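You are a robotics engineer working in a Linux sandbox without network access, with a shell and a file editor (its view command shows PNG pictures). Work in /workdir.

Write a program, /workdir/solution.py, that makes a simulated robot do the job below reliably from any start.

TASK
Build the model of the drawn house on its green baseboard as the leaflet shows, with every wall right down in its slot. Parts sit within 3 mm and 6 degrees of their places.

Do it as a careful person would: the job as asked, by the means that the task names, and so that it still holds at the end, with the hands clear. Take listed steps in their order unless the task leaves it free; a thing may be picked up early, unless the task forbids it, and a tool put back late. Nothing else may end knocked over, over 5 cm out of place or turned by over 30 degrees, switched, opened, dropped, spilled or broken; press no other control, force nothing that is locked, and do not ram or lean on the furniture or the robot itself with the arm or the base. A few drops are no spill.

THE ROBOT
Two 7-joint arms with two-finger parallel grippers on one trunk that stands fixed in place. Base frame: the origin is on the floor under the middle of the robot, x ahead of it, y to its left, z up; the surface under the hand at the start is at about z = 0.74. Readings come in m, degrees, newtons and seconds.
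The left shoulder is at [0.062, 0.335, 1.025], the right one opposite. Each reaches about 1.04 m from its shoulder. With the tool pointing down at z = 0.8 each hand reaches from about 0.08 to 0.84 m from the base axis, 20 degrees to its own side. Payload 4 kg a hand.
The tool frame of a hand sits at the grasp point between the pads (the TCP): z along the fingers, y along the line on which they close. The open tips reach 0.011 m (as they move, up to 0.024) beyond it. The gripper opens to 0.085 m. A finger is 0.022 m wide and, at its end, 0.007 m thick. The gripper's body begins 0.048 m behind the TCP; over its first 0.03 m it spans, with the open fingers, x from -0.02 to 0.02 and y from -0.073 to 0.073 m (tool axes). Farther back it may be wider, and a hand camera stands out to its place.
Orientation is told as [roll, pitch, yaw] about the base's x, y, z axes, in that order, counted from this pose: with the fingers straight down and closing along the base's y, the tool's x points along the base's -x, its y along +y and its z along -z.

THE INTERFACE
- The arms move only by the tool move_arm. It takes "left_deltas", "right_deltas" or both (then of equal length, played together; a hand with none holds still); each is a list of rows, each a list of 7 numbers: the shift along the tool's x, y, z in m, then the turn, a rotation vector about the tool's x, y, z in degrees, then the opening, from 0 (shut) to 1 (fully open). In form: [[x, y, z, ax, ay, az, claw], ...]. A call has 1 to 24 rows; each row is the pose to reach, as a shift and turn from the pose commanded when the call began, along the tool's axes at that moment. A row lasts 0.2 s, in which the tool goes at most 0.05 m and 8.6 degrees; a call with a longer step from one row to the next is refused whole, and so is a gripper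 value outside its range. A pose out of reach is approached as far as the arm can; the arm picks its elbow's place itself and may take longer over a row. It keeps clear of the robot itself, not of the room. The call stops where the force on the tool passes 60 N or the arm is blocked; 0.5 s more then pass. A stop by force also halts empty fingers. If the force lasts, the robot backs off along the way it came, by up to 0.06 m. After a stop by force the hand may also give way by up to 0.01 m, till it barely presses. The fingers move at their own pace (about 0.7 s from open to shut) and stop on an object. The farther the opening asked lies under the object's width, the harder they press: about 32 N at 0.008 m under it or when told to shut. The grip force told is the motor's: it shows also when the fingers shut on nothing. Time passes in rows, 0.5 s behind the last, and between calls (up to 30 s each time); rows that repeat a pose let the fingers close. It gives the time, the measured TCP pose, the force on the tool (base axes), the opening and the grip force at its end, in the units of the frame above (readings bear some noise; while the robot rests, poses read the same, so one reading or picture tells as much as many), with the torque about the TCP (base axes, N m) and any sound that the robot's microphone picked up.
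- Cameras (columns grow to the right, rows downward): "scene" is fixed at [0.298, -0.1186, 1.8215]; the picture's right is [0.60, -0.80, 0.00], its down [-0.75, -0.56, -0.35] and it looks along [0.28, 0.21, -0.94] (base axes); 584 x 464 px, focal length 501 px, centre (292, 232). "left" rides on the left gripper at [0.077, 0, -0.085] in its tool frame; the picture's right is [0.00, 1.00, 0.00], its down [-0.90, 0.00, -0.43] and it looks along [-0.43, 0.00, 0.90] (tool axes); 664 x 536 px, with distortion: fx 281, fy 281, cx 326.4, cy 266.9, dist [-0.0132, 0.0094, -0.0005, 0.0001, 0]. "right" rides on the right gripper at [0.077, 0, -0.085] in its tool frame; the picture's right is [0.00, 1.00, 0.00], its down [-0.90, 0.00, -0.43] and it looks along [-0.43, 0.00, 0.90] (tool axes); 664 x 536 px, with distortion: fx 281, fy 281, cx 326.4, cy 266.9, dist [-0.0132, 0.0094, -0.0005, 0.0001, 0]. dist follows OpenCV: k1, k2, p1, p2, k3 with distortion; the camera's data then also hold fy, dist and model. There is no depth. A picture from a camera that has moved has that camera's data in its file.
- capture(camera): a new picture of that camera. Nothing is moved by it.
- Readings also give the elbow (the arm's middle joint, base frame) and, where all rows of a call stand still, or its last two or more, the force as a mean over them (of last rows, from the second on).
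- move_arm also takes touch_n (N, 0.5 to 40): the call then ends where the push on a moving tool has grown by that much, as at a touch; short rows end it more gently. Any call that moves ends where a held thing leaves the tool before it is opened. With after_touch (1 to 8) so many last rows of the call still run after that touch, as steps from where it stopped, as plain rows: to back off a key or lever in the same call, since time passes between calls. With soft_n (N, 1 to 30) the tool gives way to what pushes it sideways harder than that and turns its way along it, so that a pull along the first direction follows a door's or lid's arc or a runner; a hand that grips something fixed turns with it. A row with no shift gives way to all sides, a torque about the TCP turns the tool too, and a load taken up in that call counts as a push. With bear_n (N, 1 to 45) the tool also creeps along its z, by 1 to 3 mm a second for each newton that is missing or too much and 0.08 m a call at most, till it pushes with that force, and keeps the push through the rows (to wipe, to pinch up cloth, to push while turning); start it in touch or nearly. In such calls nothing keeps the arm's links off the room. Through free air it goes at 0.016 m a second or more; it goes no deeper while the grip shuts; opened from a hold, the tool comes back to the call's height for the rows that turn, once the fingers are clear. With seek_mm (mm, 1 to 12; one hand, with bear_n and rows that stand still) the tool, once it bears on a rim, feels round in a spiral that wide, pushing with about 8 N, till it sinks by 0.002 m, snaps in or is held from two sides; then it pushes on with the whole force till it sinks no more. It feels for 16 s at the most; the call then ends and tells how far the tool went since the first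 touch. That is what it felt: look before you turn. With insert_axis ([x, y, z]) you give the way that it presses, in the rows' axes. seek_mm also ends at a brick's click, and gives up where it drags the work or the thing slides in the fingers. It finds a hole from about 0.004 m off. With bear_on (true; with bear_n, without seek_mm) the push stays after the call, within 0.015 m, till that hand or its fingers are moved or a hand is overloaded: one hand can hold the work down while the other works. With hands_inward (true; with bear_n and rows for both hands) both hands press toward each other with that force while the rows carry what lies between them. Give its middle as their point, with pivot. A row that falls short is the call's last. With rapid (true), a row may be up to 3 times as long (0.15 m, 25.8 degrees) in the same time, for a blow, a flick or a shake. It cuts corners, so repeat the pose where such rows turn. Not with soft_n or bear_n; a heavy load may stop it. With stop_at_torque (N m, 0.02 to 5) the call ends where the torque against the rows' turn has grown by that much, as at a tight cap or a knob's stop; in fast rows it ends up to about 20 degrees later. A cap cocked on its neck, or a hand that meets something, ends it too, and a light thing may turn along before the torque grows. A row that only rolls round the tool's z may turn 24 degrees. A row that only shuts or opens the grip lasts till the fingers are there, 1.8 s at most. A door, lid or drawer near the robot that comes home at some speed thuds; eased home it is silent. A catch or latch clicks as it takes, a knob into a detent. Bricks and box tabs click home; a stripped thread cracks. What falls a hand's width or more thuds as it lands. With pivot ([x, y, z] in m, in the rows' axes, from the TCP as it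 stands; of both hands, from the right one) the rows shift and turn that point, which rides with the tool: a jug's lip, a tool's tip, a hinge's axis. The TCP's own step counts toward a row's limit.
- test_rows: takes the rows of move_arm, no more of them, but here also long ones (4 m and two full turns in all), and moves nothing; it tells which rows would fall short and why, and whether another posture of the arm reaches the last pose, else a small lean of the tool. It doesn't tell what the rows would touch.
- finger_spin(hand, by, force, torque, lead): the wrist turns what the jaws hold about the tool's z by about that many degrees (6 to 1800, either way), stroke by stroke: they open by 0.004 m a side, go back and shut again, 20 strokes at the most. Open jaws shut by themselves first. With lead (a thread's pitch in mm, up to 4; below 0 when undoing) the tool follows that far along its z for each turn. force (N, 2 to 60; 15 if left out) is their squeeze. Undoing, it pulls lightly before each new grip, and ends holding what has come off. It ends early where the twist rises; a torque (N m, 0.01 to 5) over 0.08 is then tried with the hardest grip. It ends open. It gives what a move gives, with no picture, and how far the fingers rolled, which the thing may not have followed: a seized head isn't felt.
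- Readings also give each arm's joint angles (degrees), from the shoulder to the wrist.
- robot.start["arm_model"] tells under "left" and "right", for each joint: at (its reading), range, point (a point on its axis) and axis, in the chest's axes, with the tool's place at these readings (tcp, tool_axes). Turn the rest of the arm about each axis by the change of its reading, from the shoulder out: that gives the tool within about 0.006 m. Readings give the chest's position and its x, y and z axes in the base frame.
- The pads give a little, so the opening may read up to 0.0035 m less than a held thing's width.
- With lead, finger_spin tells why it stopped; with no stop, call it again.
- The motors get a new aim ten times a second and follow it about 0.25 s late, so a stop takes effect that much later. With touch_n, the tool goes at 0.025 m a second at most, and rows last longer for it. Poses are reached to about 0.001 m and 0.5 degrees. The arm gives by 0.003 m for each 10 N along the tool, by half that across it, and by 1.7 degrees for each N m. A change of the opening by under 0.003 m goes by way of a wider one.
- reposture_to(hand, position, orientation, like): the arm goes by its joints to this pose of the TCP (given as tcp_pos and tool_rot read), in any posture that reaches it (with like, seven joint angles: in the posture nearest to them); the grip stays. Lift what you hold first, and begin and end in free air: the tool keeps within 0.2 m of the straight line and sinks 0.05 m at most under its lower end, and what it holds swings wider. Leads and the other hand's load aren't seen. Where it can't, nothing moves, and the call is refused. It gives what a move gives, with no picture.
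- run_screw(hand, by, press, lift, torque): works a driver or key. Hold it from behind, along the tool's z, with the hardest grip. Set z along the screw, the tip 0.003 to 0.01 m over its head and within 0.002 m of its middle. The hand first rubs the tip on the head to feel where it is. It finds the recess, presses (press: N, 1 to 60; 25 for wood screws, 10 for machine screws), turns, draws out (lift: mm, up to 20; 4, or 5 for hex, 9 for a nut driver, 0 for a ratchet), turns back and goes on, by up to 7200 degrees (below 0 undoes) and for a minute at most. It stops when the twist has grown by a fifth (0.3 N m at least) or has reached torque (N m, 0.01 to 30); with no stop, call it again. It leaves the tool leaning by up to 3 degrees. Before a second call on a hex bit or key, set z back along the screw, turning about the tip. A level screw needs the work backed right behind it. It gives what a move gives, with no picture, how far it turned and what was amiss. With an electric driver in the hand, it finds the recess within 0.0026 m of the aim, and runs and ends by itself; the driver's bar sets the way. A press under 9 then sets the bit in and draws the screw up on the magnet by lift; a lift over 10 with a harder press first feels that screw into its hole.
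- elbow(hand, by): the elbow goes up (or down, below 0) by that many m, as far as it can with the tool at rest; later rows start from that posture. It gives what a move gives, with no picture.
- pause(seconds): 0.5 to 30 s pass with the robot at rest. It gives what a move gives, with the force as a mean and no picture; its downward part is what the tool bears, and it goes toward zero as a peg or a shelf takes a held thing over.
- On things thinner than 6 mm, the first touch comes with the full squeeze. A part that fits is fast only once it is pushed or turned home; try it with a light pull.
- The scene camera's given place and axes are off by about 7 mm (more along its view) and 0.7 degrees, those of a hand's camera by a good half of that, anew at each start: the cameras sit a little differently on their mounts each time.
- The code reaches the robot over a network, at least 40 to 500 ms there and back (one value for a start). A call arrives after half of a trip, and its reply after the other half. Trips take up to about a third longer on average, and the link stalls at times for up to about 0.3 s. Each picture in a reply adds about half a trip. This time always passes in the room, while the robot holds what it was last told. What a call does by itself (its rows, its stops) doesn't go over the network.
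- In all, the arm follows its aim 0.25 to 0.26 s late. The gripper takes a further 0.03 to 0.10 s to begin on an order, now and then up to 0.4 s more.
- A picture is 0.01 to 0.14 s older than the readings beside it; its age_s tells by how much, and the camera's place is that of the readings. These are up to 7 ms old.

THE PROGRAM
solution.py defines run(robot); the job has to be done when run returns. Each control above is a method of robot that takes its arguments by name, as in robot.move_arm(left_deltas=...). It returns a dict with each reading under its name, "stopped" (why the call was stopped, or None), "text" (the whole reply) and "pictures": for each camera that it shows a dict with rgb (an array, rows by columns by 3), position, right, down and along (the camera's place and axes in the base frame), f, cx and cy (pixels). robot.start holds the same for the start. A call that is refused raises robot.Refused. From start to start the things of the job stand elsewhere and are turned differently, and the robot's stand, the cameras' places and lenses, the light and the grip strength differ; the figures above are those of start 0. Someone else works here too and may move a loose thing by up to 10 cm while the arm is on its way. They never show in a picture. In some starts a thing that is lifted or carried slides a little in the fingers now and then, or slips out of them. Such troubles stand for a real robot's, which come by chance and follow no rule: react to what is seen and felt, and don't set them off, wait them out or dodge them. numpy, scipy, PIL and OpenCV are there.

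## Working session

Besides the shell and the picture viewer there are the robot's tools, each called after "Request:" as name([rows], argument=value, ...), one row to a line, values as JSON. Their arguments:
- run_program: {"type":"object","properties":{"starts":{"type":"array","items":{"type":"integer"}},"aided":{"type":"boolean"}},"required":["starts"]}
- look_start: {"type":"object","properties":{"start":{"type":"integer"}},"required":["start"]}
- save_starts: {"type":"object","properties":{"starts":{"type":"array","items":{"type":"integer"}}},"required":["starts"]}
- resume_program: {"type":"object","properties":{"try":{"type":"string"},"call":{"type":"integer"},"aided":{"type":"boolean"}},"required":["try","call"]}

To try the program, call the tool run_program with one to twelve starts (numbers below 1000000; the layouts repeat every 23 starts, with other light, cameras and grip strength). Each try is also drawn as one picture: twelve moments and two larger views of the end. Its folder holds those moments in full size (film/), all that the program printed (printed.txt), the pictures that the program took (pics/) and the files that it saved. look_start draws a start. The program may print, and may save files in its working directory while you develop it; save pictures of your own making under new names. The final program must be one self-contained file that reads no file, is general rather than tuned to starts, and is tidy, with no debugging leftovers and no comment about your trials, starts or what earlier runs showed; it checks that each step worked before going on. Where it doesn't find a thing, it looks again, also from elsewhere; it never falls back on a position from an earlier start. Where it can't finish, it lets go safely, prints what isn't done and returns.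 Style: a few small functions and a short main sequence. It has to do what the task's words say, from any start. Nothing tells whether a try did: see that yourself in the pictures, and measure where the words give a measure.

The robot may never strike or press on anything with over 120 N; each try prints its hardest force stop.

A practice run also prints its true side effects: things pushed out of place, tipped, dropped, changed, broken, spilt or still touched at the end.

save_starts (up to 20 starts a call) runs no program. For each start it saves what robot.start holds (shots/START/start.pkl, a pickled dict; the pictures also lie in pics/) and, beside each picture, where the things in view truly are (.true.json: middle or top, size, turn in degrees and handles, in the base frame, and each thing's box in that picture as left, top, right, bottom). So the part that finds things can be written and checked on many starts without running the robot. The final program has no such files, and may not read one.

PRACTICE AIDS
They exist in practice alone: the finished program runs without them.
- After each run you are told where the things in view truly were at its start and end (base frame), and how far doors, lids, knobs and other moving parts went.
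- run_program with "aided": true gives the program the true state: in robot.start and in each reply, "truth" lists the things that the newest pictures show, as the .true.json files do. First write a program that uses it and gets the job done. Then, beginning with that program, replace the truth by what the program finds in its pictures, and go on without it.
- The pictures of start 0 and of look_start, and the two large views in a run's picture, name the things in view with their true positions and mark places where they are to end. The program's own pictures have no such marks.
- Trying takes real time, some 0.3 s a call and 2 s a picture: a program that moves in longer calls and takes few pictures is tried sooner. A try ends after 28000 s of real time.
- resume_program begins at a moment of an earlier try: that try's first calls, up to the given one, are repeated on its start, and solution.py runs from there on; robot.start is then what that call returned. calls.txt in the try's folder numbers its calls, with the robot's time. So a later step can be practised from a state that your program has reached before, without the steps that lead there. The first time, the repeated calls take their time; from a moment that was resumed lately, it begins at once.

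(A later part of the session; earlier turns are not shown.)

View /workdir/tmp/a.png

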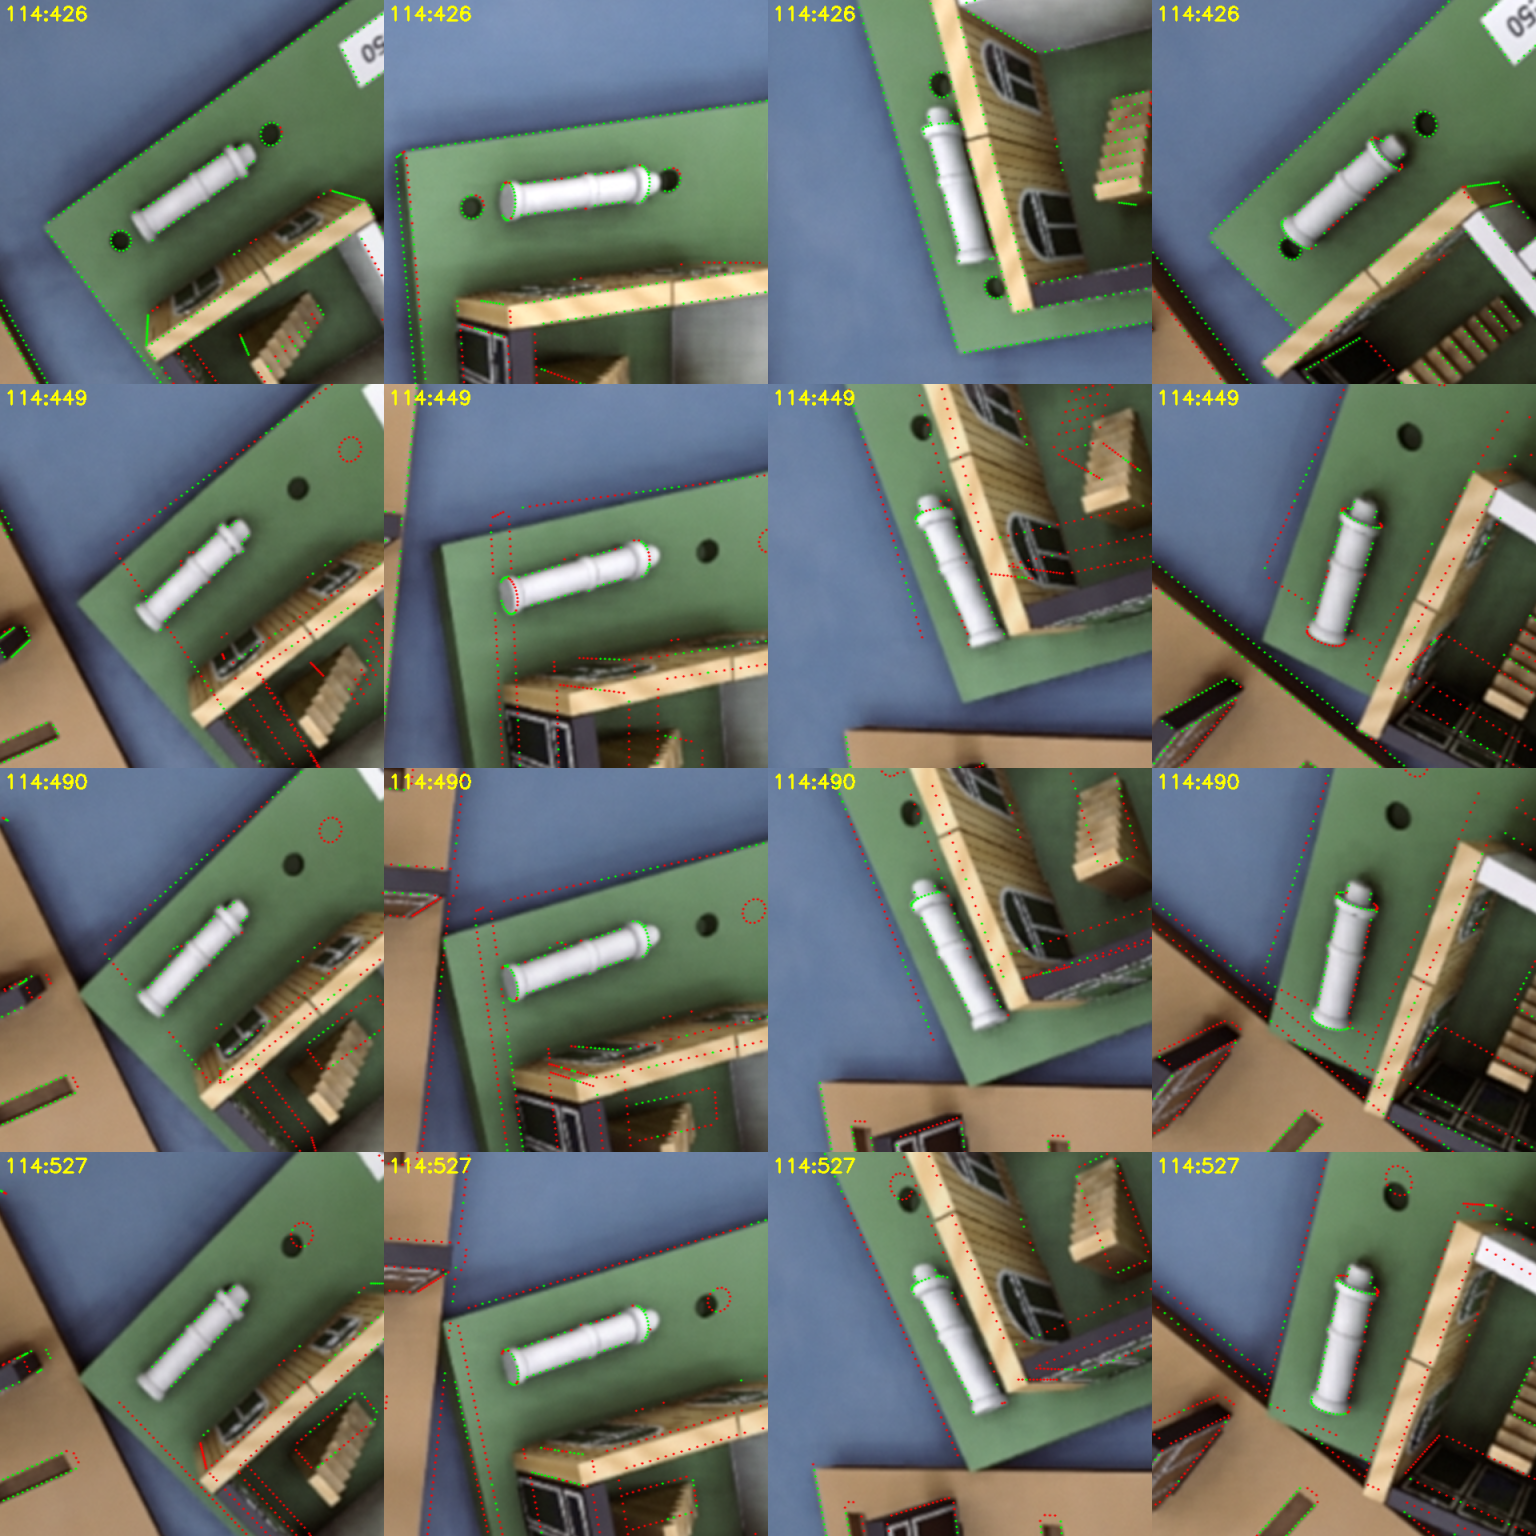

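```bash
cd /workdir && ls && wc -l src/* && cat build.py && cat src/60_job.py
```

```text
build.py
pics
runs
shots
solution.py
src
start0
tmp
  201 src/10_geometry.py
  138 src/20_kit.py
  242 src/30_vision.py
  111 src/35_search.py
  170 src/40_arm.py
  205 src/50_plan.py
  491 src/60_job.py
   29 src/dev_drops.txt
   81 src/dev_tail.txt
 1668 total
"""python build.py [final | drops "<expr of part>"]: joins src/*.py into solution.py (dev build keeps '# DEV' lines and adds logging)."""
import glob,sys
def source(dev=True):
    s=''.join(open(f).read() for f in sorted(glob.glob('/workdir/src/*.py')))
    if dev: return s+open('/workdir/src/dev_tail.txt').read()
    return ''.join(l for l in s.splitlines(True) if not l.rstrip().endswith('# DEV'))
if __name__=='__main__':
    s=source(sys.argv[1:]!=['final'])
    if sys.argv[1:2]==['drops']: s+=open('/workdir/src/dev_drops.txt').read()+'\n\nDROP_P = lambda part: '+sys.argv[2]+'\n'
    compile(s,'solution.py','exec'); open('/workdir/solution.py','w').write(s); print(s.count('\n'),'lines')
# ---------------------------------------------------------------- the job

ARM_SPACING, TRIES = 150, 8


class Bench:
    """The two arms, and what they know of the things on the table."""

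    def __init__(self, robot):
        self.arms = [Arm(robot, "left"), Arm(robot, "right")]
        self.stands, self.parts = make_kit()
        self.board = self.stands[0]
        self.table = np.zeros(PLAN.shape[:2])  # how far each cell of the plan lies within the bare table's rim
        self.under_way = None  # the part that has been taken up and not yet put down
        self.calibrated = False

    @property
    def things(self):
        return [thing for thing in self.stands + self.parts if thing.known]

    @property
    def missing(self):
        """The things that still stand as they were laid out, but at an unknown place; the largest first."""
        things = [thing for thing in self.stands + self.parts if thing.local is None and not thing.origin]
        return sorted(things, key=lambda thing: -thing.shape.volume)

    @property
    def skyline(self):
        return max([TABLE_Z + 72] + [corners(t)[:, 2].max() for t in self.things if t.base not in self.arms])

    def group(self, thing):
        return [thing] + [part for part in self.parts if thing in part.chain[1:]]

    def load(self, arm):
        return next((part for part in self.parts if part.base is arm), None)

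    def besides(self, thing):
        return [other for other in self.things if thing not in other.chain]

    def other(self, arm):
        return self.arms[arm is self.arms[0]]

    def free_arm(self, near):
        return min(self.arms, key=lambda arm: (bool(self.load(arm)), norm(arm.shoulder - near)))

    def look(self, arm):
        return arm.look(self.other(arm))


def overhead(bench, arm, tool):
    """The tool pose, raised so that the hand and its load pass over everything."""
    load = np.vstack([corners(thing) for thing in bench.group(arm)])
    return shifted(tool, Z * max(0, bench.skyline + 20 - apply(tool @ inv(arm.pose), load)[:, 2].min()))


def way_over(bench, arm, target):
    """The way to the target, or to above it, and whether it keeps clear of the other arm."""
    path, other = [arm.within_reach(overhead(bench, arm, tool)) for tool in arm.route(target)], bench.other(arm)
    return path, cdist(arm.spheres(np.array(path + [target])), other.spheres(other.pose)).min() > ARM_SPACING


def travel(bench, arm, target):
    path, clear = way_over(bench, arm, target)
    if not clear and target is not arm.rest:
        travel(bench, bench.other(arm), bench.other(arm).rest)
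    if not arm.move(*path):
        raise Mishap(f"the {arm.name} arm was stopped on its way")


def watch(bench, arm, target):
    """Points the idle hand's camera at the target, from as near as the other arm allows."""
    for back, aside in ((150, 150), (170, 190), (170, 250), (-60, 250), (170, 310), (-60, 330), (50, 450)):
        for tool in arm.viewpoints(target, np.array([-back, aside * arm.outward, 200]))[:5]:
            if way_over(bench, arm, tool)[1]:
                return travel(bench, arm, tool)


def look_from(bench, arm, target, offset, twist=0):
    tools = arm.viewpoints(np.array(target), np.array(offset), twist)
    travel(bench, arm, tools[0] if tools else arm.rest)
    return bench.look(arm)


def recognise(bench, thing, views):
    """Searches the views for a thing that stands by itself, and tells whether it was found."""
    group, found = bench.group(thing), [(0.35, None)]
    thing.put(np.eye(4))
    bodies = [Body(member.shape, member.pose) for member in group]
    guessed = [guess for view in views for guess in guesses(view, bodies, [np.eye(4)], bench.besides(thing))]
    for score, place in sorted(guessed, key=lambda guess: -guess[0])[:6]:
        thing.put(place)
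        fit(views, bench.things, thing, SLIDING, COARSE[2:])
        share = support(views, bench.things, thing)
        found.append((score * (share if bench.calibrated else 0.5 + share / 2), thing.pose))
    thing.put(max(found, key=lambda guess: guess[0])[1])
    note('recognise', thing.name, sorted([round(float(f[0]), 2) for f in found[1:]])[::-1], thing.known and to_step(thing.pose))  # DEV
    return thing.known


def map_table(bench, views):
    """Notes where the table top is: all that is blue, or hidden by a known thing."""
    seen = [(view.plan[BLUE] > 0) | (paint(view, bench.things, (0, 0), PLAN.shape[:2]) > 0) for view in views]
    top = cv2.morphologyEx(np.uint8(np.any([bench.table, *seen], 0)), cv2.MORPH_CLOSE, np.ones((5, 5)))
    bench.table = cv2.distanceTransform(top, cv2.DIST_L2, 5) * CELL


def survey(bench, wanted):
    """Looks over the whole table, from further places while a wanted thing is missing."""
    for sideways, lean in ((250, 0), (100, 150), (400, -150)):
        views = [look_from(bench, arm, (x, sideways * arm.outward, TABLE_Z), (offset, lean * arm.outward, 400))
                 for arm in bench.arms for x, offset in ((540, -20), (720, -120))]
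        if all([thing.known or recognise(bench, thing, views) for thing in wanted]):
            return map_table(bench, views)
    raise Mishap("cannot find the " + ", the ".join(thing.name for thing in wanted if not thing.known))


def calibrate(bench, arm):
    """Learns how the hand's camera sits on its mount, by looking at the board from all round."""
    board = bench.board
    views = [look_from(bench, arm, board.middle, (-100 + x, 50 * arm.outward + y, 230), twist)
             for x, y, twist in ((0, 70, -130), (-70, 0, -60), (70, 0, 0), (0, -70, 60), (-40, 40, 130))]
    _, mount = fit(views, [board], board, SLIDING, (20, 20, 14, 14) + COARSE, jitter=CAMERA_JITTER, mount=CAMERA_MOUNT)
    note('calibrate', arm.name, to_step(mount), to_step(board.pose), [support([view], [board], board) for view in views])  # DEV
    if min(support([view], [board], board) for view in views) < 0.8:
        board.put(None)
        raise Mishap("the baseboard is not where it was")
    arm.mount = arm.mount @ mount


def relocate(bench, thing, views):
    """Measures anew where a thing is, and takes it as lost if the views do not show it there."""
    stand = thing in bench.stands
    share = settle(views, bench.things, thing, SEATED if thing.base else SLIDING, enough=0.75 if stand else 0.9)
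    if stand:
        fit(views, bench.things, thing, SLIDING, LOCAL, jitter=CAMERA_JITTER)
    snap(bench, views, 'relocate', thing, share, to_step(thing.local))  # DEV
    if share < 0.45:
        thing.lose()
        raise Mishap(f"the {thing.name} is not where it was")


def sight(bench, part, arms):
    """Takes a picture with each of the hands, and measures the part and the stand that it is on."""
    views = [bench.look(arm) for arm in arms]
    for thing in dict.fromkeys([part.chain[-1], part]):
        relocate(bench, thing, views)
    return views


def covered(bench, part):
    above = [other for other in bench.parts if other.known and other.in_place and other.middle[2] > part.middle[2] + 15]
    return clearance(Body(part.shape, shifted(part.pose, 9 * Z)), above) < -1


def examine(bench, part):
    """Looks at a part from both of its sides, to be sure how it sits on its base, or else which way round it stands."""
    arm, across = bench.free_arm(part.middle), part.pose[:3, 1] * [100, 100, 0]
    views = [look_from(bench, arm, part.middle, side * across + [-40, 0, 250]) for side in (1, -1)]
    if not part.base:
        recognise(bench, part, views)
        return
    relocate(bench, part.chain[-1], views)
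    before = part.pose  # DEV
    share = settle(views, bench.things, part, LEANING, part.pose, enough=0.8)
    snap(bench, views, 'examine', part, share, to_step(inv(before) @ part.pose))  # DEV
    if share < 0.45:
        part.lose()


def review(bench, stand, views):
    """Examines those uncovered parts on a stand that the views do not show as they were left."""
    parts = [part for part in bench.group(stand)[1:] if not covered(bench, part)]
    for part in [part for part in parts if support(views, bench.things, part, trust=30) < 0.6]:
        if part.known:
            examine(bench, part)


def free_spots(bench, part):
    """Places to set the part down: on the table, and on the bare corner of the baseboard."""
    sizes = abs(part.shape.hull - part.shape.middle).max(0)
    spots = PLAN[::12, ::12][bench.table[::12, ::12] > norm(sizes) + 15]
    spots = spots[Solids(bench.besides(part)).distance(spots + 10 * Z) > np.median(sizes) + 10]
    nearest = sorted(spots, key=lambda spot: max(norm(spot - arm.shoulder) for arm in bench.arms))
    return [apply(bench.board.pose, np.array([-70, -45, 18])), *nearest[:20]]


def choose_move(bench, part, due):
    """The part's next move: towards its place if it is due, or else just out of the way."""
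    others, goals = bench.besides(part), part.seat.pose @ part.places if due else []
    move, cost = plan_move(bench.arms, part, others, goals)
    if cost > 2 * REGRIP_COST:
        stops = resting_places(part, others, free_spots(bench, part))
        move, cost = plan_move(bench.arms, part, others, goals if due else [place for place, _ in stops], stops)
    move and note('plan', part.name, move.arm.name, 'w', move.width, 'final', move.final and due, 'cost', cost, 'lean', angle(-(part.pose @ move.grip)[2, 2]), to_step(move.place))  # DEV
    return move


def remoteness(bench, place):
    """How far the nearer arm would have to stretch for the back wall, were the baseboard at that place."""
    wrists = apply(place, np.array([(62 + aside, 64, 360) for aside in (-200, 200)]))
    return cdist(wrists, [arm.shoulder for arm in bench.arms]).min()


def draw_board_nearer(bench):
    """Pulls the baseboard a little by its back edge, if the arms could hardly reach its back slots."""
    if bench.missing:
        survey(bench, bench.missing)
    board, others, pulls = bench.board, bench.besides(bench.board), []
    if remoteness(bench, board.pose) < FULL_REACH - 8:
        return
    for arm, nearer, skew, spin, lean in product(bench.arms, range(8, 37, 4), (-1, 0, 1), (-90, 90), (10, 20, 30)):
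        place = board.pose @ pose(y=-nearer, yaw=skew * nearer / 4)
        hook = pose(roll=lean) @ pose(yaw=spin) @ DOWN
        outline = apply(hook, gripper(OPEN).edges[:, :3])
        tips = outline[outline[:, 2] < outline[:, 2].min() + 14]
        hook = shifted(hook, [0, 82, 4] - tips.min(0) * [0, 1, 1])
        tools = np.array([board.pose @ shifted(hook, 6 * Y), place @ hook, place @ shifted(hook, 6 * Y)])
        if min(clearance(Body(BOARD, place), others), clearance(Body(gripper(OPEN), tools[0]), others)) > 5:
            pulls.append((max(remoteness(bench, place), FULL_REACH - 40) + nearer / 2 + arm.strain(tools).sum(), arm, tools, place))
    if pulls:
        _, arm, (behind, pulled, free), place = min(pulls, key=lambda pull: pull[0])
        note('pull', arm.name, remoteness(bench, board.pose), _, to_step(behind), to_step(pulled))  # DEV
        travel(bench, arm, shifted(behind, 60 * Z))
        relocate(bench, board, [bench.look(arm)])
        if not arm.move(behind, stride=5, touch_n=5):
            raise Mishap("the fingers met something behind the baseboard")
        arm.move(pulled, free, stride=2, touch_n=25)
        board.put(place)
        travel(bench, arm, shifted(free, 100 * Z))
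        relocate(bench, board, [bench.look(arm)])


def pick(bench, part, move):
    arm = move.arm
    travel(bench, arm, withdrawn(part.pose @ move.grip, 60))
    sight(bench, part, [arm])
    tool = part.pose @ move.grip
    arm.opening = min(move.width + FINGER_ROOM, OPEN)
    if not (arm.move(withdrawn(tool, 32), stride=15) and arm.move(tool, stride=4, touch_n=5)):
        raise Mishap(f"the fingers met something above the {part.name}")
    arm.set_fingers(0)
    note('at grip', to_step(inv(tool) @ arm.pose), arm.gap)  # DEV
    if abs(arm.gap - move.width) > 4:
        raise Mishap(f"the fingers missed the {part.name}")
    way, lifted = way_out(part, bench.besides(part)), shifted(arm.pose, 12 * Z)
    bench.under_way, part.origin, part.base, part.local = part, part.whereabouts(), arm, inv(move.grip)
    if not arm.move(lifted, shifted(lifted, 50 * norm(way[:2]) * way), stride=4):
        raise Mishap(f"the {part.name} did not come up")


def hanging_frame(tool):
    """A frame between the pads, with y across them and z the way that a part would slide."""
    across, down = tool[:3, 1], -uphill(tool)
    return frame(np.c_[np.cross(across, down), across, down], apply(tool, 12 * Z))


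def measure(bench, arm, part, goal):
    """Measures with both cameras where the goal is, and how the part sits in the fingers."""
    if arm.gap < 4:
        raise Mishap(f"the {part.name} slipped out of the fingers")
    views = [bench.look(arm), bench.look(bench.other(arm))]
    if goal.base:
        relocate(bench, goal.chain[-1], views)
    before = part.local  # DEV
    share = settle(views, bench.things, part, GRIPPED, hanging_frame(arm.pose))
    snap(bench, views, 'measure', part, share, to_step(inv(goal.pose) @ part.pose), 'slip', to_step(inv(before) @ part.local), 'gap', arm.gap)  # DEV
    if share < 0.4:
        raise Mishap(f"cannot see how the {part.name} sits in the fingers")


def bring(arm, part, goal, *offsets, **how):
    return arm.move(*(shifted(goal.pose, offset) @ inv(part.local) for offset in offsets), **how)


def roomy_side(bench, arm, part, goal):
    """A small shift that keeps the part and the fingers off the neighbours while they go down past them."""
    def room(shift):
        place = shifted(goal.pose, shift + (part.depth + 5) * Z)
        ghosts = Body(part.shape, place), Body(arm.shape, place @ inv(part.local))
        return min(3.5, *(clearance(ghost, bench.besides(part)) for ghost in ghosts))

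    return max([np.zeros(3), *(3 * CIRCLE @ goal.pose[:3, :3].T * [1, 1, 0])], key=room)


def hover(bench, arm, part, goal, height):
    """Carries the part over its goal, sets it straight there, and lowers it to that height."""
    aside = roomy_side(bench, arm, part, goal)
    travel(bench, arm, shifted(goal.pose, aside + (height + 18) * Z) @ inv(part.local))
    watch(bench, bench.other(arm), goal.middle)
    measure(bench, arm, part, goal)
    level = max(part.middle[2] - goal.middle[2] - 8, height)
    if not bring(arm, part, goal, aside + level * Z, aside + height * Z, stride=5, touch_n=5):
        raise Mishap(f"the {part.name} met something on its way down")


def insert(bench, arm, part, goal, depth):
    """Lowers the part from just over its goal till it is right down."""
    for attempt in range(4):
        measure(bench, arm, part, goal)
        bring(arm, part, goal, (depth + 2.5) * Z, -3 * Z, -0.5 * Z, stride=1.2, touch_n=8)
        note('down', to_step(inv(goal.pose) @ part.pose))  # DEV
        if attempt and part.middle[2] - goal.middle[2] > 2.2:
            arm.seek()
            note('seek', to_step(inv(goal.pose) @ part.pose)[:3])  # DEV
        if arm.gap > 4 and part.middle[2] - goal.middle[2] < 2.2:
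            return
        bring(arm, part, goal, (depth + 6) * Z, stride=3)
    review(bench, bench.board, [bench.look(bench.other(arm))])
    raise Mishap(f"the {part.name} does not go in")


def let_go(bench, arm):
    arm.set_fingers(arm.gap + FINGER_ROOM)
    arm.move(withdrawn(arm.pose, 30), overhead(bench, arm, withdrawn(arm.pose, 60)), stride=15)
    arm.set_fingers(OPEN)


def put_down(bench, part, goal):
    arm, depth = part.base, part.depth if goal.base else 0
    hover(bench, arm, part, goal, depth + 8)
    insert(bench, arm, part, goal, depth)
    part.put(goal.pose, goal.base)
    let_go(bench, arm)
    views = sight(bench, part, bench.arms)
    note('placed', part.name, to_step(inv(goal.pose) @ part.pose))  # DEV
    bench.under_way = None
    review(bench, part.chain[-1], views)


def spot_fallen(bench, part, views, spot):
    """Searches the views for a lost part, and notes it as seated if it turns out to be in its place."""
    discover(views, bench.things, bench.table, part, spot)
    snap_fallen(bench, views, part, spot)  # DEV
    if part.known and part.seat.known:
        part.put(part.pose, part.seat)
        if not part.in_place:
            part.put(part.pose)


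def search_round(bench, part, spot):
    """Looks for a fallen part from four sides of a spot, and gives the views if it is there."""
    views = [look_from(bench, bench.free_arm(spot), (*spot[:2], TABLE_Z + 30), offset)
             for offset in ((30, 0, 280), (-40, 130, 250), (-160, 0, 240), (-40, -130, 250))]
    spot_fallen(bench, part, views, spot)
    return views if part.known else None


def check_surroundings(bench, spot, views):
    """Measures what a falling part may have hit round a spot, and looks for what it has knocked over."""
    standing = bench.things
    for stand in bench.stands:
        if Solids([stand]).distance(spot[None]) < 120:
            settle(views, bench.things, stand, SLIDING, enough=0.75)
            review(bench, stand, views)
    for part in standing:
        if part.local is None:
            spot_fallen(bench, part, views, part.last_seen[:3, 3])


def find_fallen(bench, part):
    """Searches back along the way that a part came and then all round, and takes a second, closer look."""
    lost = apply(part.last_seen, part.shape.middle)
    back = part.origin.middle - lost
    for offset in (0, *150 * CIRCLE[::2]):
        if search_round(bench, part, lost + unit(back) * min(40, norm(back)) + offset):
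            spot = part.middle
            part.lose()
            if views := search_round(bench, part, spot):
                return check_surroundings(bench, spot, views)
    raise Mishap(f"cannot find the {part.name}")


def push_free(bench, part):
    """Pushes a fallen part that no grip can take into the open."""
    arm, first, last, place = plan_push(bench.arms, part, bench.besides(part), bench.table)
    note('drag', part.name, arm.name, to_step(first), to_step(last))  # DEV
    travel(bench, arm, shifted(first, 60 * Z))
    arm.set_fingers(0)
    arm.move(shifted(first, 30 * Z), stride=15)
    if not arm.move(first, stride=4, touch_n=5):
        raise Mishap(f"the fingers met something beside the {part.name}")
    arm.move(last, stride=4, touch_n=6)
    note('push end', to_step(inv(last) @ arm.pose), 'expected', apply(place, part.shape.middle), heading(place[:3, 0]))  # DEV
    free = shifted(arm.pose, 4 * unit(first[:3, 3] - last[:3, 3]))
    arm.move(free, overhead(bench, arm, free), stride=10)
    arm.set_fingers(OPEN)
    part.origin = part.whereabouts()
    part.put(place)
    part.lose()


def move_on(bench, part, due):
    """Makes one move with a part."""
    if not part.origin or part.base is part.seat:
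        examine(bench, part)
    if not part.known:
        raise Mishap(f"the {part.name} is not where it was")
    if part.in_place:
        bench.under_way = None
        return
    move = choose_move(bench, part, due)
    if not move:
        if part.base:
            raise Mishap(f"no grip would take the {part.name} to its place")
        return push_free(bench, part)
    goal = Thing("goal", part.shape)
    goal.put(move.place, part.seat if due and move.final else None)
    if part.base is not move.arm:
        pick(bench, part, move)
    put_down(bench, part, goal)


def build(bench, parts):
    """Searches and makes moves till these parts are in place."""
    for _ in range(12):
        due = next((part for part in parts if not part.in_place), None)
        part = bench.under_way or due
        if not due:
            return
        if bench.missing:
            survey(bench, bench.missing)
        elif not part.known:
            find_fallen(bench, part)
        else:
            move_on(bench, part, part is due)
    raise Mishap(f"the {due.name} does not sit right")


def back_off(bench):
    """Lifts both hands clear after a mishap, and notes what they have dropped or may have nudged."""
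    if bench.under_way and bench.under_way.known and not bench.under_way.base:
        bench.under_way.lose()
    for arm in bench.arms:
        if bench.load(arm) and arm.gap < 4:
            bench.load(arm).lose()
        if not bench.load(arm) and arm.opening < OPEN:
            let_go(bench, arm)
        arm.move(overhead(bench, arm, arm.pose), stride=10)
        if arm.bend < 0:
            arm.move(shifted(arm.pose, 80 * Z))
            arm.raise_elbow()


def persist(bench, step, *details):
    """Does a step, again after each mishap up to a limit, and tells whether it got done."""
    for tries_left in reversed(range(TRIES)):
        try:
            step(bench, *details)
            return True
        except Mishap as mishap:
            note('MISHAP', mishap)  # DEV
            print("Trying again:" if tries_left else "Giving up:", mishap)
            back_off(bench)
    return False


def get_ready(bench):
    for arm in bench.arms:
        arm.raise_elbow()
    survey(bench, [bench.board])
    for arm in bench.arms:
        calibrate(bench, arm)
    bench.calibrated = True
    survey(bench, bench.missing)


def put_back(bench):
    """Returns a held part to where it was taken from."""
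    for part in filter(None, map(bench.load, bench.arms)):
        put_down(bench, part, part.origin)


def stand_clear(bench):
    for arm in bench.arms:
        if bench.load(arm):
            arm.move(shifted(arm.pose, (TABLE_Z - arm.pose[2, 3]) * Z), stride=5, touch_n=4)
            bench.load(arm).lose()
            let_go(bench, arm)
        travel(bench, arm, arm.rest)


def run(robot):
    bench = Bench(robot)
    if persist(bench, get_ready) and persist(bench, draw_board_nearer):
        for count in range(len(bench.parts)):
            if not persist(bench, build, bench.parts[:count + 1]):
                persist(bench, put_back)
                break
    persist(bench, stand_clear)
    left = [part.name for part in bench.parts if not part.in_place]
    print("Not in place: " + ", ".join(left) if left else "The house is built.")
```

```bash
cd /workdir && cat src/10_geometry.py src/20_kit.py
```

```text
"""Builds the model house on its green baseboard, in the order of the leaflet.

Every part is a small model of boxes and cylinders. The models are matched to the hand cameras'
pictures, first by colour and then by their edges, and they also serve to choose grips that touch
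nothing else. Lengths are in millimetres, angles in degrees, and poses are 4 x 4 matrices.
"""
from collections import namedtuple
from functools import cached_property, lru_cache
from itertools import product

import cv2
import numpy as np
from numpy.linalg import inv, norm
from scipy.spatial import cKDTree
from scipy.spatial.distance import cdist
from scipy.spatial.transform import Rotation

TABLE_Z = 740.0
X, Y, Z = AXES = np.eye(3)
CHANCE = np.random.default_rng(0)


class Mishap(Exception):
    """A step did not work out."""


# ---------------------------------------------------------------- geometry

def frame(rotation=AXES, position=(0, 0, 0)):
    result = np.eye(4)
    result[:3, :3], result[:3, 3] = rotation, position
    return result


def pose(x=0, y=0, z=0, yaw=0, pitch=0, roll=0):
    return frame(Rotation.from_euler("xyz", [roll, pitch, yaw], degrees=True).as_matrix(), (x, y, z))


def turn(vector):
    return Rotation.from_rotvec(vector, degrees=True).as_matrix()


def to_step(motion):
    """A pose as six numbers: a shift and a rotation vector."""
    return np.r_[motion[:3, 3], Rotation.from_matrix(motion[:3, :3]).as_rotvec(degrees=True)]


def from_step(step):
    return frame(turn(step[3:]), step[:3])


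def shifted(place, by):
    return frame(position=by) @ place


def apply(place, points):
    return points @ place[..., :3, :3].swapaxes(-1, -2) + place[..., :3, 3]


def unit(vectors):
    return vectors / (norm(vectors, axis=-1, keepdims=True) + 1e-12)


def angle(cosine):
    return np.degrees(np.arccos(np.clip(cosine, -1, 1)))


def swing(start, end):
    """The shortest turn from one direction to another, as a rotation vector."""
    return unit(np.cross(start, end)) * angle(unit(start) @ unit(end))


def distinct(places, spacing, count):
    """The first so many poses that differ from each other."""
    kept = []
    for place in places:
        if len(kept) < count and all(norm(to_step(inv(other) @ place)) > spacing for other in kept):
            kept.append(place)
    return kept


def ramp(value, zero, one):
    return np.clip((value - zero) / (one - zero), 0, 1)


# ---------------------------------------------------------------- shapes

BLUE, GREEN, WOOD, LIGHT, DARK = range(5)
CORNERS = np.array(list(product((-1, 1), repeat=3)))
CIRCLE = np.array([turn(Z * a) @ X for a in np.arange(0, 360, 22.5)])
Piece = namedtuple("Piece", "edges hull colour centre halves facing")
Handle = namedtuple("Handle", "piece axes most_lean", defaults=[180])
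Body = namedtuple("Body", "shape pose")


def edge(a, b, normals, radius=0, bright=False):
    """Samples along an edge: point, direction, its faces' normals, a round outline's radius, if it is a bright line."""
    points = np.linspace(a, b, max(1, round(norm(b - a) / 3)) + 2)[1:-1]
    return np.c_[points, np.tile([*unit(b - a), *normals[0], *normals[1], radius, bright], (len(points), 1))]


def box(x, y, length, width, bottom, top, colour=DARK, bevel=0):
    centre, half = np.array([x, y, (bottom + bevel + top) / 2]), np.array([length, width, top - bottom - bevel]) / 2
    edges = []
    for i, a, b in product(range(3), (-1, 1), (-1, 1)):
        first, second = a * AXES[i - 1], b * AXES[i - 2]
        middle, along = centre + half * (first + second), half * AXES[i]
        edges.append(edge(middle - along, middle + along, (first, second)))
    return Piece(edges, centre + half * CORNERS - bevel * Z * (CORNERS < 0), colour, centre, [half], None)


def cylinder(diameter, start, end, rim=False):
    """A light cylinder along z; with rim, the edge round its end counts too."""
    radius, outward = diameter / 2, np.sign(end - start) * Z
    edges = [edge(Z * start, Z * end, (Z, -Z), side * radius) for side in (-1, 1)]
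    if rim:
        edges += [[*(n * radius + Z * end), *np.cross(Z, n), *outward, *n, 0, False]
                  for n in (*CIRCLE, *CIRCLE @ turn(11.25 * Z))]
    hull = np.vstack([CIRCLE * radius + Z * z for z in (start, end)])
    return Piece(edges, hull, LIGHT, hull.mean(0), CIRCLE[1:4] * radius + abs(end - start) / 2 * Z, None)


def mark(centre, length, width, colour=None, facing=Z, bright=False):
    """A flat rectangle on a face: a label, a window or the mouth of a slot."""
    hull = centre + np.array([(-1, -1), (1, -1), (1, 1), (-1, 1)]) @ [X * length, np.cross(facing, X) * width] / 2
    edges = [edge(hull[i - 1], hull[i], (facing, facing), 0, bright) for i in range(4)]
    return Piece(edges, hull, colour, centre, [], facing)


def hole(centre, diameter):
    hull = centre + CIRCLE * diameter / 2
    edges = [[*p, *np.cross(Z, n), *Z, *Z, 0, False] for p, n in zip(hull, CIRCLE)]
    return Piece(edges, hull, None, centre, [], Z)


class Shape:
    """A rigid body of pieces, of which the first gives its main colour, and the handles to grip it by."""

    def __init__(self, *pieces, handles=()):
        self.pieces, self.handles = pieces, handles
        self.hull = np.vstack([p.hull for p in pieces])
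        self.centres = np.array([p.centre for p in pieces for _ in p.halves])
        self.halves = np.array([half for p in pieces for half in p.halves])
        self.middle = np.average(self.centres, 0, self.halves.prod(1))
        self.volume = 8 * self.halves.prod(1).sum()
        edges = np.vstack([rows for p in pieces for rows in p.edges])
        across = 0.2 * (edges[:, 6:9] - edges[:, 9:12])
        seam = (self.holds(edges[:, :3] + across) | self.holds(edges[:, :3] - across)) & across.any(1) & (edges[:, 12] == 0)
        self.edges = edges[~seam]
        plain = self.edges[self.edges[:, 13] == 0]
        self.few_edges = plain[np.linspace(0, len(plain) - 1, 48, dtype=int)]

    def holds(self, points):
        return (abs(points[:, None] - self.centres) < self.halves + 0.01).all(2).any(1)


class Solids:
    """The boxes of several bodies, for distances and lines of sight."""

    def __init__(self, bodies):
        frames = [(inv(body.pose), body.shape) for body in bodies]
        self.rotations = np.array([f[:3, :3] for f, shape in frames for _ in shape.centres])
        self.offsets = np.vstack([f[:3, 3] - shape.centres for f, shape in frames])[..., None]
        self.halves = np.vstack([shape.halves for _, shape in frames])[..., None]
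        self.owners = [body for body in bodies for _ in body.shape.centres]

    def distance(self, points):
        outside = abs(self.rotations @ points.T + self.offsets) - self.halves
        return (norm(np.maximum(outside, 0), axis=1) + np.minimum(outside.max(1), 0)).min(0)

    def entry(self, starts, ends, margin=0):
        """How far from each start to its end (0 to 1) the first box is met; 1 where none is."""
        start, ray = self.rotations @ starts.T + self.offsets, self.rotations @ (ends - starts).T + 1e-9
        middle, spread = -start / ray, (self.halves + margin) / abs(ray)
        enters, leaves = np.clip((middle - spread).max(1), 0, 1), (middle + spread).min(1)
        return np.where(enters < leaves, enters, 1).min(0)

    def hide(self, points, eye, owner):
        """Which of the owner's points cannot be seen from the eye."""
        return self.entry(points, eye, np.array([-0.1 if o is owner else 1.0 for o in self.owners])[:, None, None]) < 1

    def heights(self, grid, eye):
        """At what height the lines of sight from the eye to a grid on the table end."""
        rows = [self.entry(np.broadcast_to(eye, row.shape), row) for row in grid]
        return eye[2] + np.array(rows) * (TABLE_Z - eye[2])


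def corners(body):
    return apply(body.pose, body.shape.hull)


def clearance(body, others):
    """The least distance from a body to the others (below 0 where they overlap), up to 20."""
    low, high = corners(body).min(0) - 20, corners(body).max(0) + 20
    near = [o for o in others if (corners(o).max(0) > low).all() and (corners(o).min(0) < high).all()]
    if not near:
        return 20.0
    own, theirs = (np.vstack([apply(b.pose, b.shape.edges[:, :3]) for b in group]) for group in ([body], near))
    return min(20.0, Solids(near).distance(own).min(), Solids([body]).distance(theirs).min())


# ---------------------------------------------------------------- the kit

Wall = namedtuple("Wall", "length tab colour in_rack in_house")
GROUND_WALLS = {
    "tall glazed wall": Wall(70, 56, DARK, (61, -75), (110, 24, 90)),
    "short plain wall": Wall(70, 50, LIGHT, (61, 125), (14, 24, 90)),
    "arched door wall": Wall(57, 43, WOOD, (61, 25), (85.5, -16, 0)),
    "arched window wall": Wall(46, 32, WOOD, (61, -125), (33, -16, 0)),
    "long plain wall": Wall(104, 88, LIGHT, (-61, -25), (62, 64, 0)),
    "wing end wall": Wall(34, 22, LIGHT, (61, -25), (-106, 34, 90)),
    "wing window wall": Wall(119, 103, LIGHT, (-61, -125), (-50.5, 12, 0)),
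    "wing back wall": Wall(119, 96, LIGHT, (-61, 25), (-50.5, 56, 0)),
}
UPPER_WALLS = {
    "low glazed wall": Wall(70, 44, DARK, (61, 75), (48, 22, 90)),
    "short upper wall": Wall(70, 38, LIGHT, (-61, 125), (-48, 22, 90)),
    "long boarded wall": Wall(104, 80, WOOD, (-61, -75), (0, -18, 0)),
    "long upper wall": Wall(104, 72, LIGHT, (-61, 75), (0, 62, 0)),
}
COLUMNS = {"left column": (-25, (20, -56)), "right column": (25, (104, -56))}


def slots(walls, z):
    sizes = [(9, w.tab + 1) if w.in_house[2] else (w.tab + 1, 9) for w in walls.values()]
    return [mark((*w.in_house[:2], z), *size) for w, size in zip(walls.values(), sizes)]


def wall_shape(wall, height):
    body, tab = box(0, 0, wall.length, 8, 8, height, wall.colour), box(0, 0, wall.tab, 8, 0, 8, wall.colour, bevel=1.5)
    frames = [mark((0, 4.3 * side, height / 2 + 3.3), 63, height - 12.5, facing=side * Y, bright=True)
              for side in (-1, 1) if wall.colour == DARK]
    ends = [box(side * (wall.tab / 2 - 8), 0, 16, 8, 0, height) for side in (-1, 1) if wall.tab > 60]
    spans = [Handle(span, [2]) for span in (box(0, 0, wall.tab, 8, 0, height), *ends)]
    return Shape(body, tab, *frames, handles=[Handle(body, [0, 1]), *spans])


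def slab(plate, knob, *details):
    return Shape(plate, knob, *details, handles=[Handle(knob, [0, 1])])


BOARD = Shape(box(0, 0, 260, 164, 0, 18, GREEN), mark((-68, -60, 18), 90, 20, LIGHT), mark((62, 24, 18), 41, 17),
              *slots(GROUND_WALLS, 18), *(hole((*place, 18), 9.6) for _, place in COLUMNS.values()))
RACK = Shape(box(-9, 0, 236, 286, 0, 14, WOOD),
             *(mark((*wall.in_rack, 14), wall.tab + 4, 10) for wall in (GROUND_WALLS | UPPER_WALLS).values()))
HOLDER = Shape(box(0, 0, 90, 36, 0, 14, WOOD), *(hole((x, 0, 14), 9.6) for x, _ in COLUMNS.values()))
COLUMN = Shape(cylinder(12.4, 10, 27), cylinder(14, 27, 30), cylinder(12.4, 30, 58), cylinder(8.2, 0, 7),
               cylinder(15, 10, 7, rim=True), cylinder(15, 58, 61, rim=True),
               handles=[Handle(cylinder(15, 7, 47), [0, 1], 23), Handle(cylinder(12.4, 33, 54), [0, 1])])
STAIRS = Shape(*(box(5 * i - 17.5, 0, 5, 16, 0, 13.5 + 5.5 * i, WOOD, 1.5) for i in range(8)),
               handles=[Handle(box(8, 0, 24, 16, 0, 46), [1]), Handle(box(0, 0, 40, 16, 0, 13), [0])])
PORCH_DECK = slab(box(0, 0, 116, 140, 5, 17, LIGHT), box(0, 22, 20, 24, 17, 39, WOOD),
                  box(0, 22, 87, 71, 0, 5, LIGHT), *slots(UPPER_WALLS, 17))
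WING_DECK = slab(box(0, 0, 118.5, 74, 5, 17), box(6.75, 9, 56, 14, 17, 32, WOOD), box(6.75, 9, 103, 35, 0, 5))
WING_ROOF = slab(box(0, 0, 112, 58, 7, 12, LIGHT), box(0, 0, 36, 16, 12, 26, LIGHT),
                 box(0, 0, 56, 14, 0, 7, LIGHT), mark((0, 0, 26), 31.7, 11.7, DARK))
MAIN_ROOF = slab(box(0, 0, 110, 94, 5, 11), cylinder(24, 11, 28, rim=True), box(0, 0, 87, 71, 0, 5))
STOREY = Shape(box(0, 0, 116, 52, 0, 40, LIGHT), mark((0, 0, 40), 57, 15),
               *(mark((22 * i, 26 * side, 22), 15.5, 17.5, DARK, side * Y) for i in range(-2, 3) for side in (-1, 1)),
               handles=[Handle(box(0, 0, 116, 52, 0, 40), [1, 2])])


class Thing:
    """A shape that rides on its base (a thing or a hand), or stands by itself; local is None while it is lost."""

    def __init__(self, name, shape, base=None, local=None):
        self.name, self.shape, self.base, self.local = name, shape, base, local
        self.last_seen = self.origin = None

    @property
    def known(self):
        return self.local is not None and (self.base is None or self.base.known)

    @property
    def pose(self):
        return self.base.pose @ self.local if self.base else self.local

    @property
    def middle(self):
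        return apply(self.pose, self.shape.middle)

    @property
    def chain(self):
        """The thing itself, then all that it rides on."""
        return [self] + (self.base.chain if self.base else [])

    def put(self, place, base=None):
        self.base, self.local = base, inv(base.pose) @ place if base else place

    def lose(self):
        self.last_seen = self.pose
        self.put(None)


class Part(Thing):
    """A thing that belongs at a place on its seat, goes in by some depth and fits in so many ways round."""

    def __init__(self, name, shape, seat, place, depth, ways, base=None, local=None):
        super().__init__(name, shape, base, local)
        self.seat, self.depth = seat, depth
        self.places = np.array([place @ pose(yaw=360 * i / ways) for i in range(ways)])
        self.origin = base and self.whereabouts()

    def whereabouts(self):
        return Thing(self.name, self.shape, self.base, self.local)

    @property
    def in_place(self):
        if self.base is not self.seat:
            return False
        offset = apply(self.local, self.shape.middle) - apply(self.places[0], self.shape.middle)
        return norm(offset[:2]) < 2 and offset[2] < 1.5 and angle(self.local[2, 2]) < 3


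def wall_parts(walls, height, rack, seat, foot):
    return [Part(name, wall_shape(w, height), seat, pose(*w.in_house[:2], foot, w.in_house[2]), 7, 2,
                 rack, pose(*w.in_rack, 7)) for name, w in walls.items()]


def make_kit():
    """The board, the rack and the column holder, and then the parts in the leaflet's order."""
    board, rack, holder = Thing("baseboard", BOARD), Thing("wall rack", RACK), Thing("column holder", HOLDER)
    wing_deck = Part("wing deck", WING_DECK, board, pose(-55.75, 25, 67), 5, 1)
    porch_deck = Part("porch deck", PORCH_DECK, board, pose(62, 2, 67), 5, 1)
    storey = Part("wing storey", STOREY, wing_deck, pose(6.75, 9, 17), 15, 2)
    return [board, rack, holder], [
        Part("staircase", STAIRS, board, pose(62, 24, 10), 8, 1),
        *wall_parts(GROUND_WALLS, 61, rack, board, 11),
        *(Part(name, COLUMN, board, pose(*place, 11), 7, 16, holder, pose(x, 0, 7))
          for name, (x, place) in COLUMNS.items()),
        wing_deck,
        porch_deck,
        *wall_parts(UPPER_WALLS, 55, rack, porch_deck, 10),
        storey,
        Part("wing roof", WING_ROOF, storey, pose(0, 0, 33), 7, 2),
        Part("main roof", MAIN_ROOF, porch_deck, pose(0, 22, 60), 5, 2),
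    ]
```

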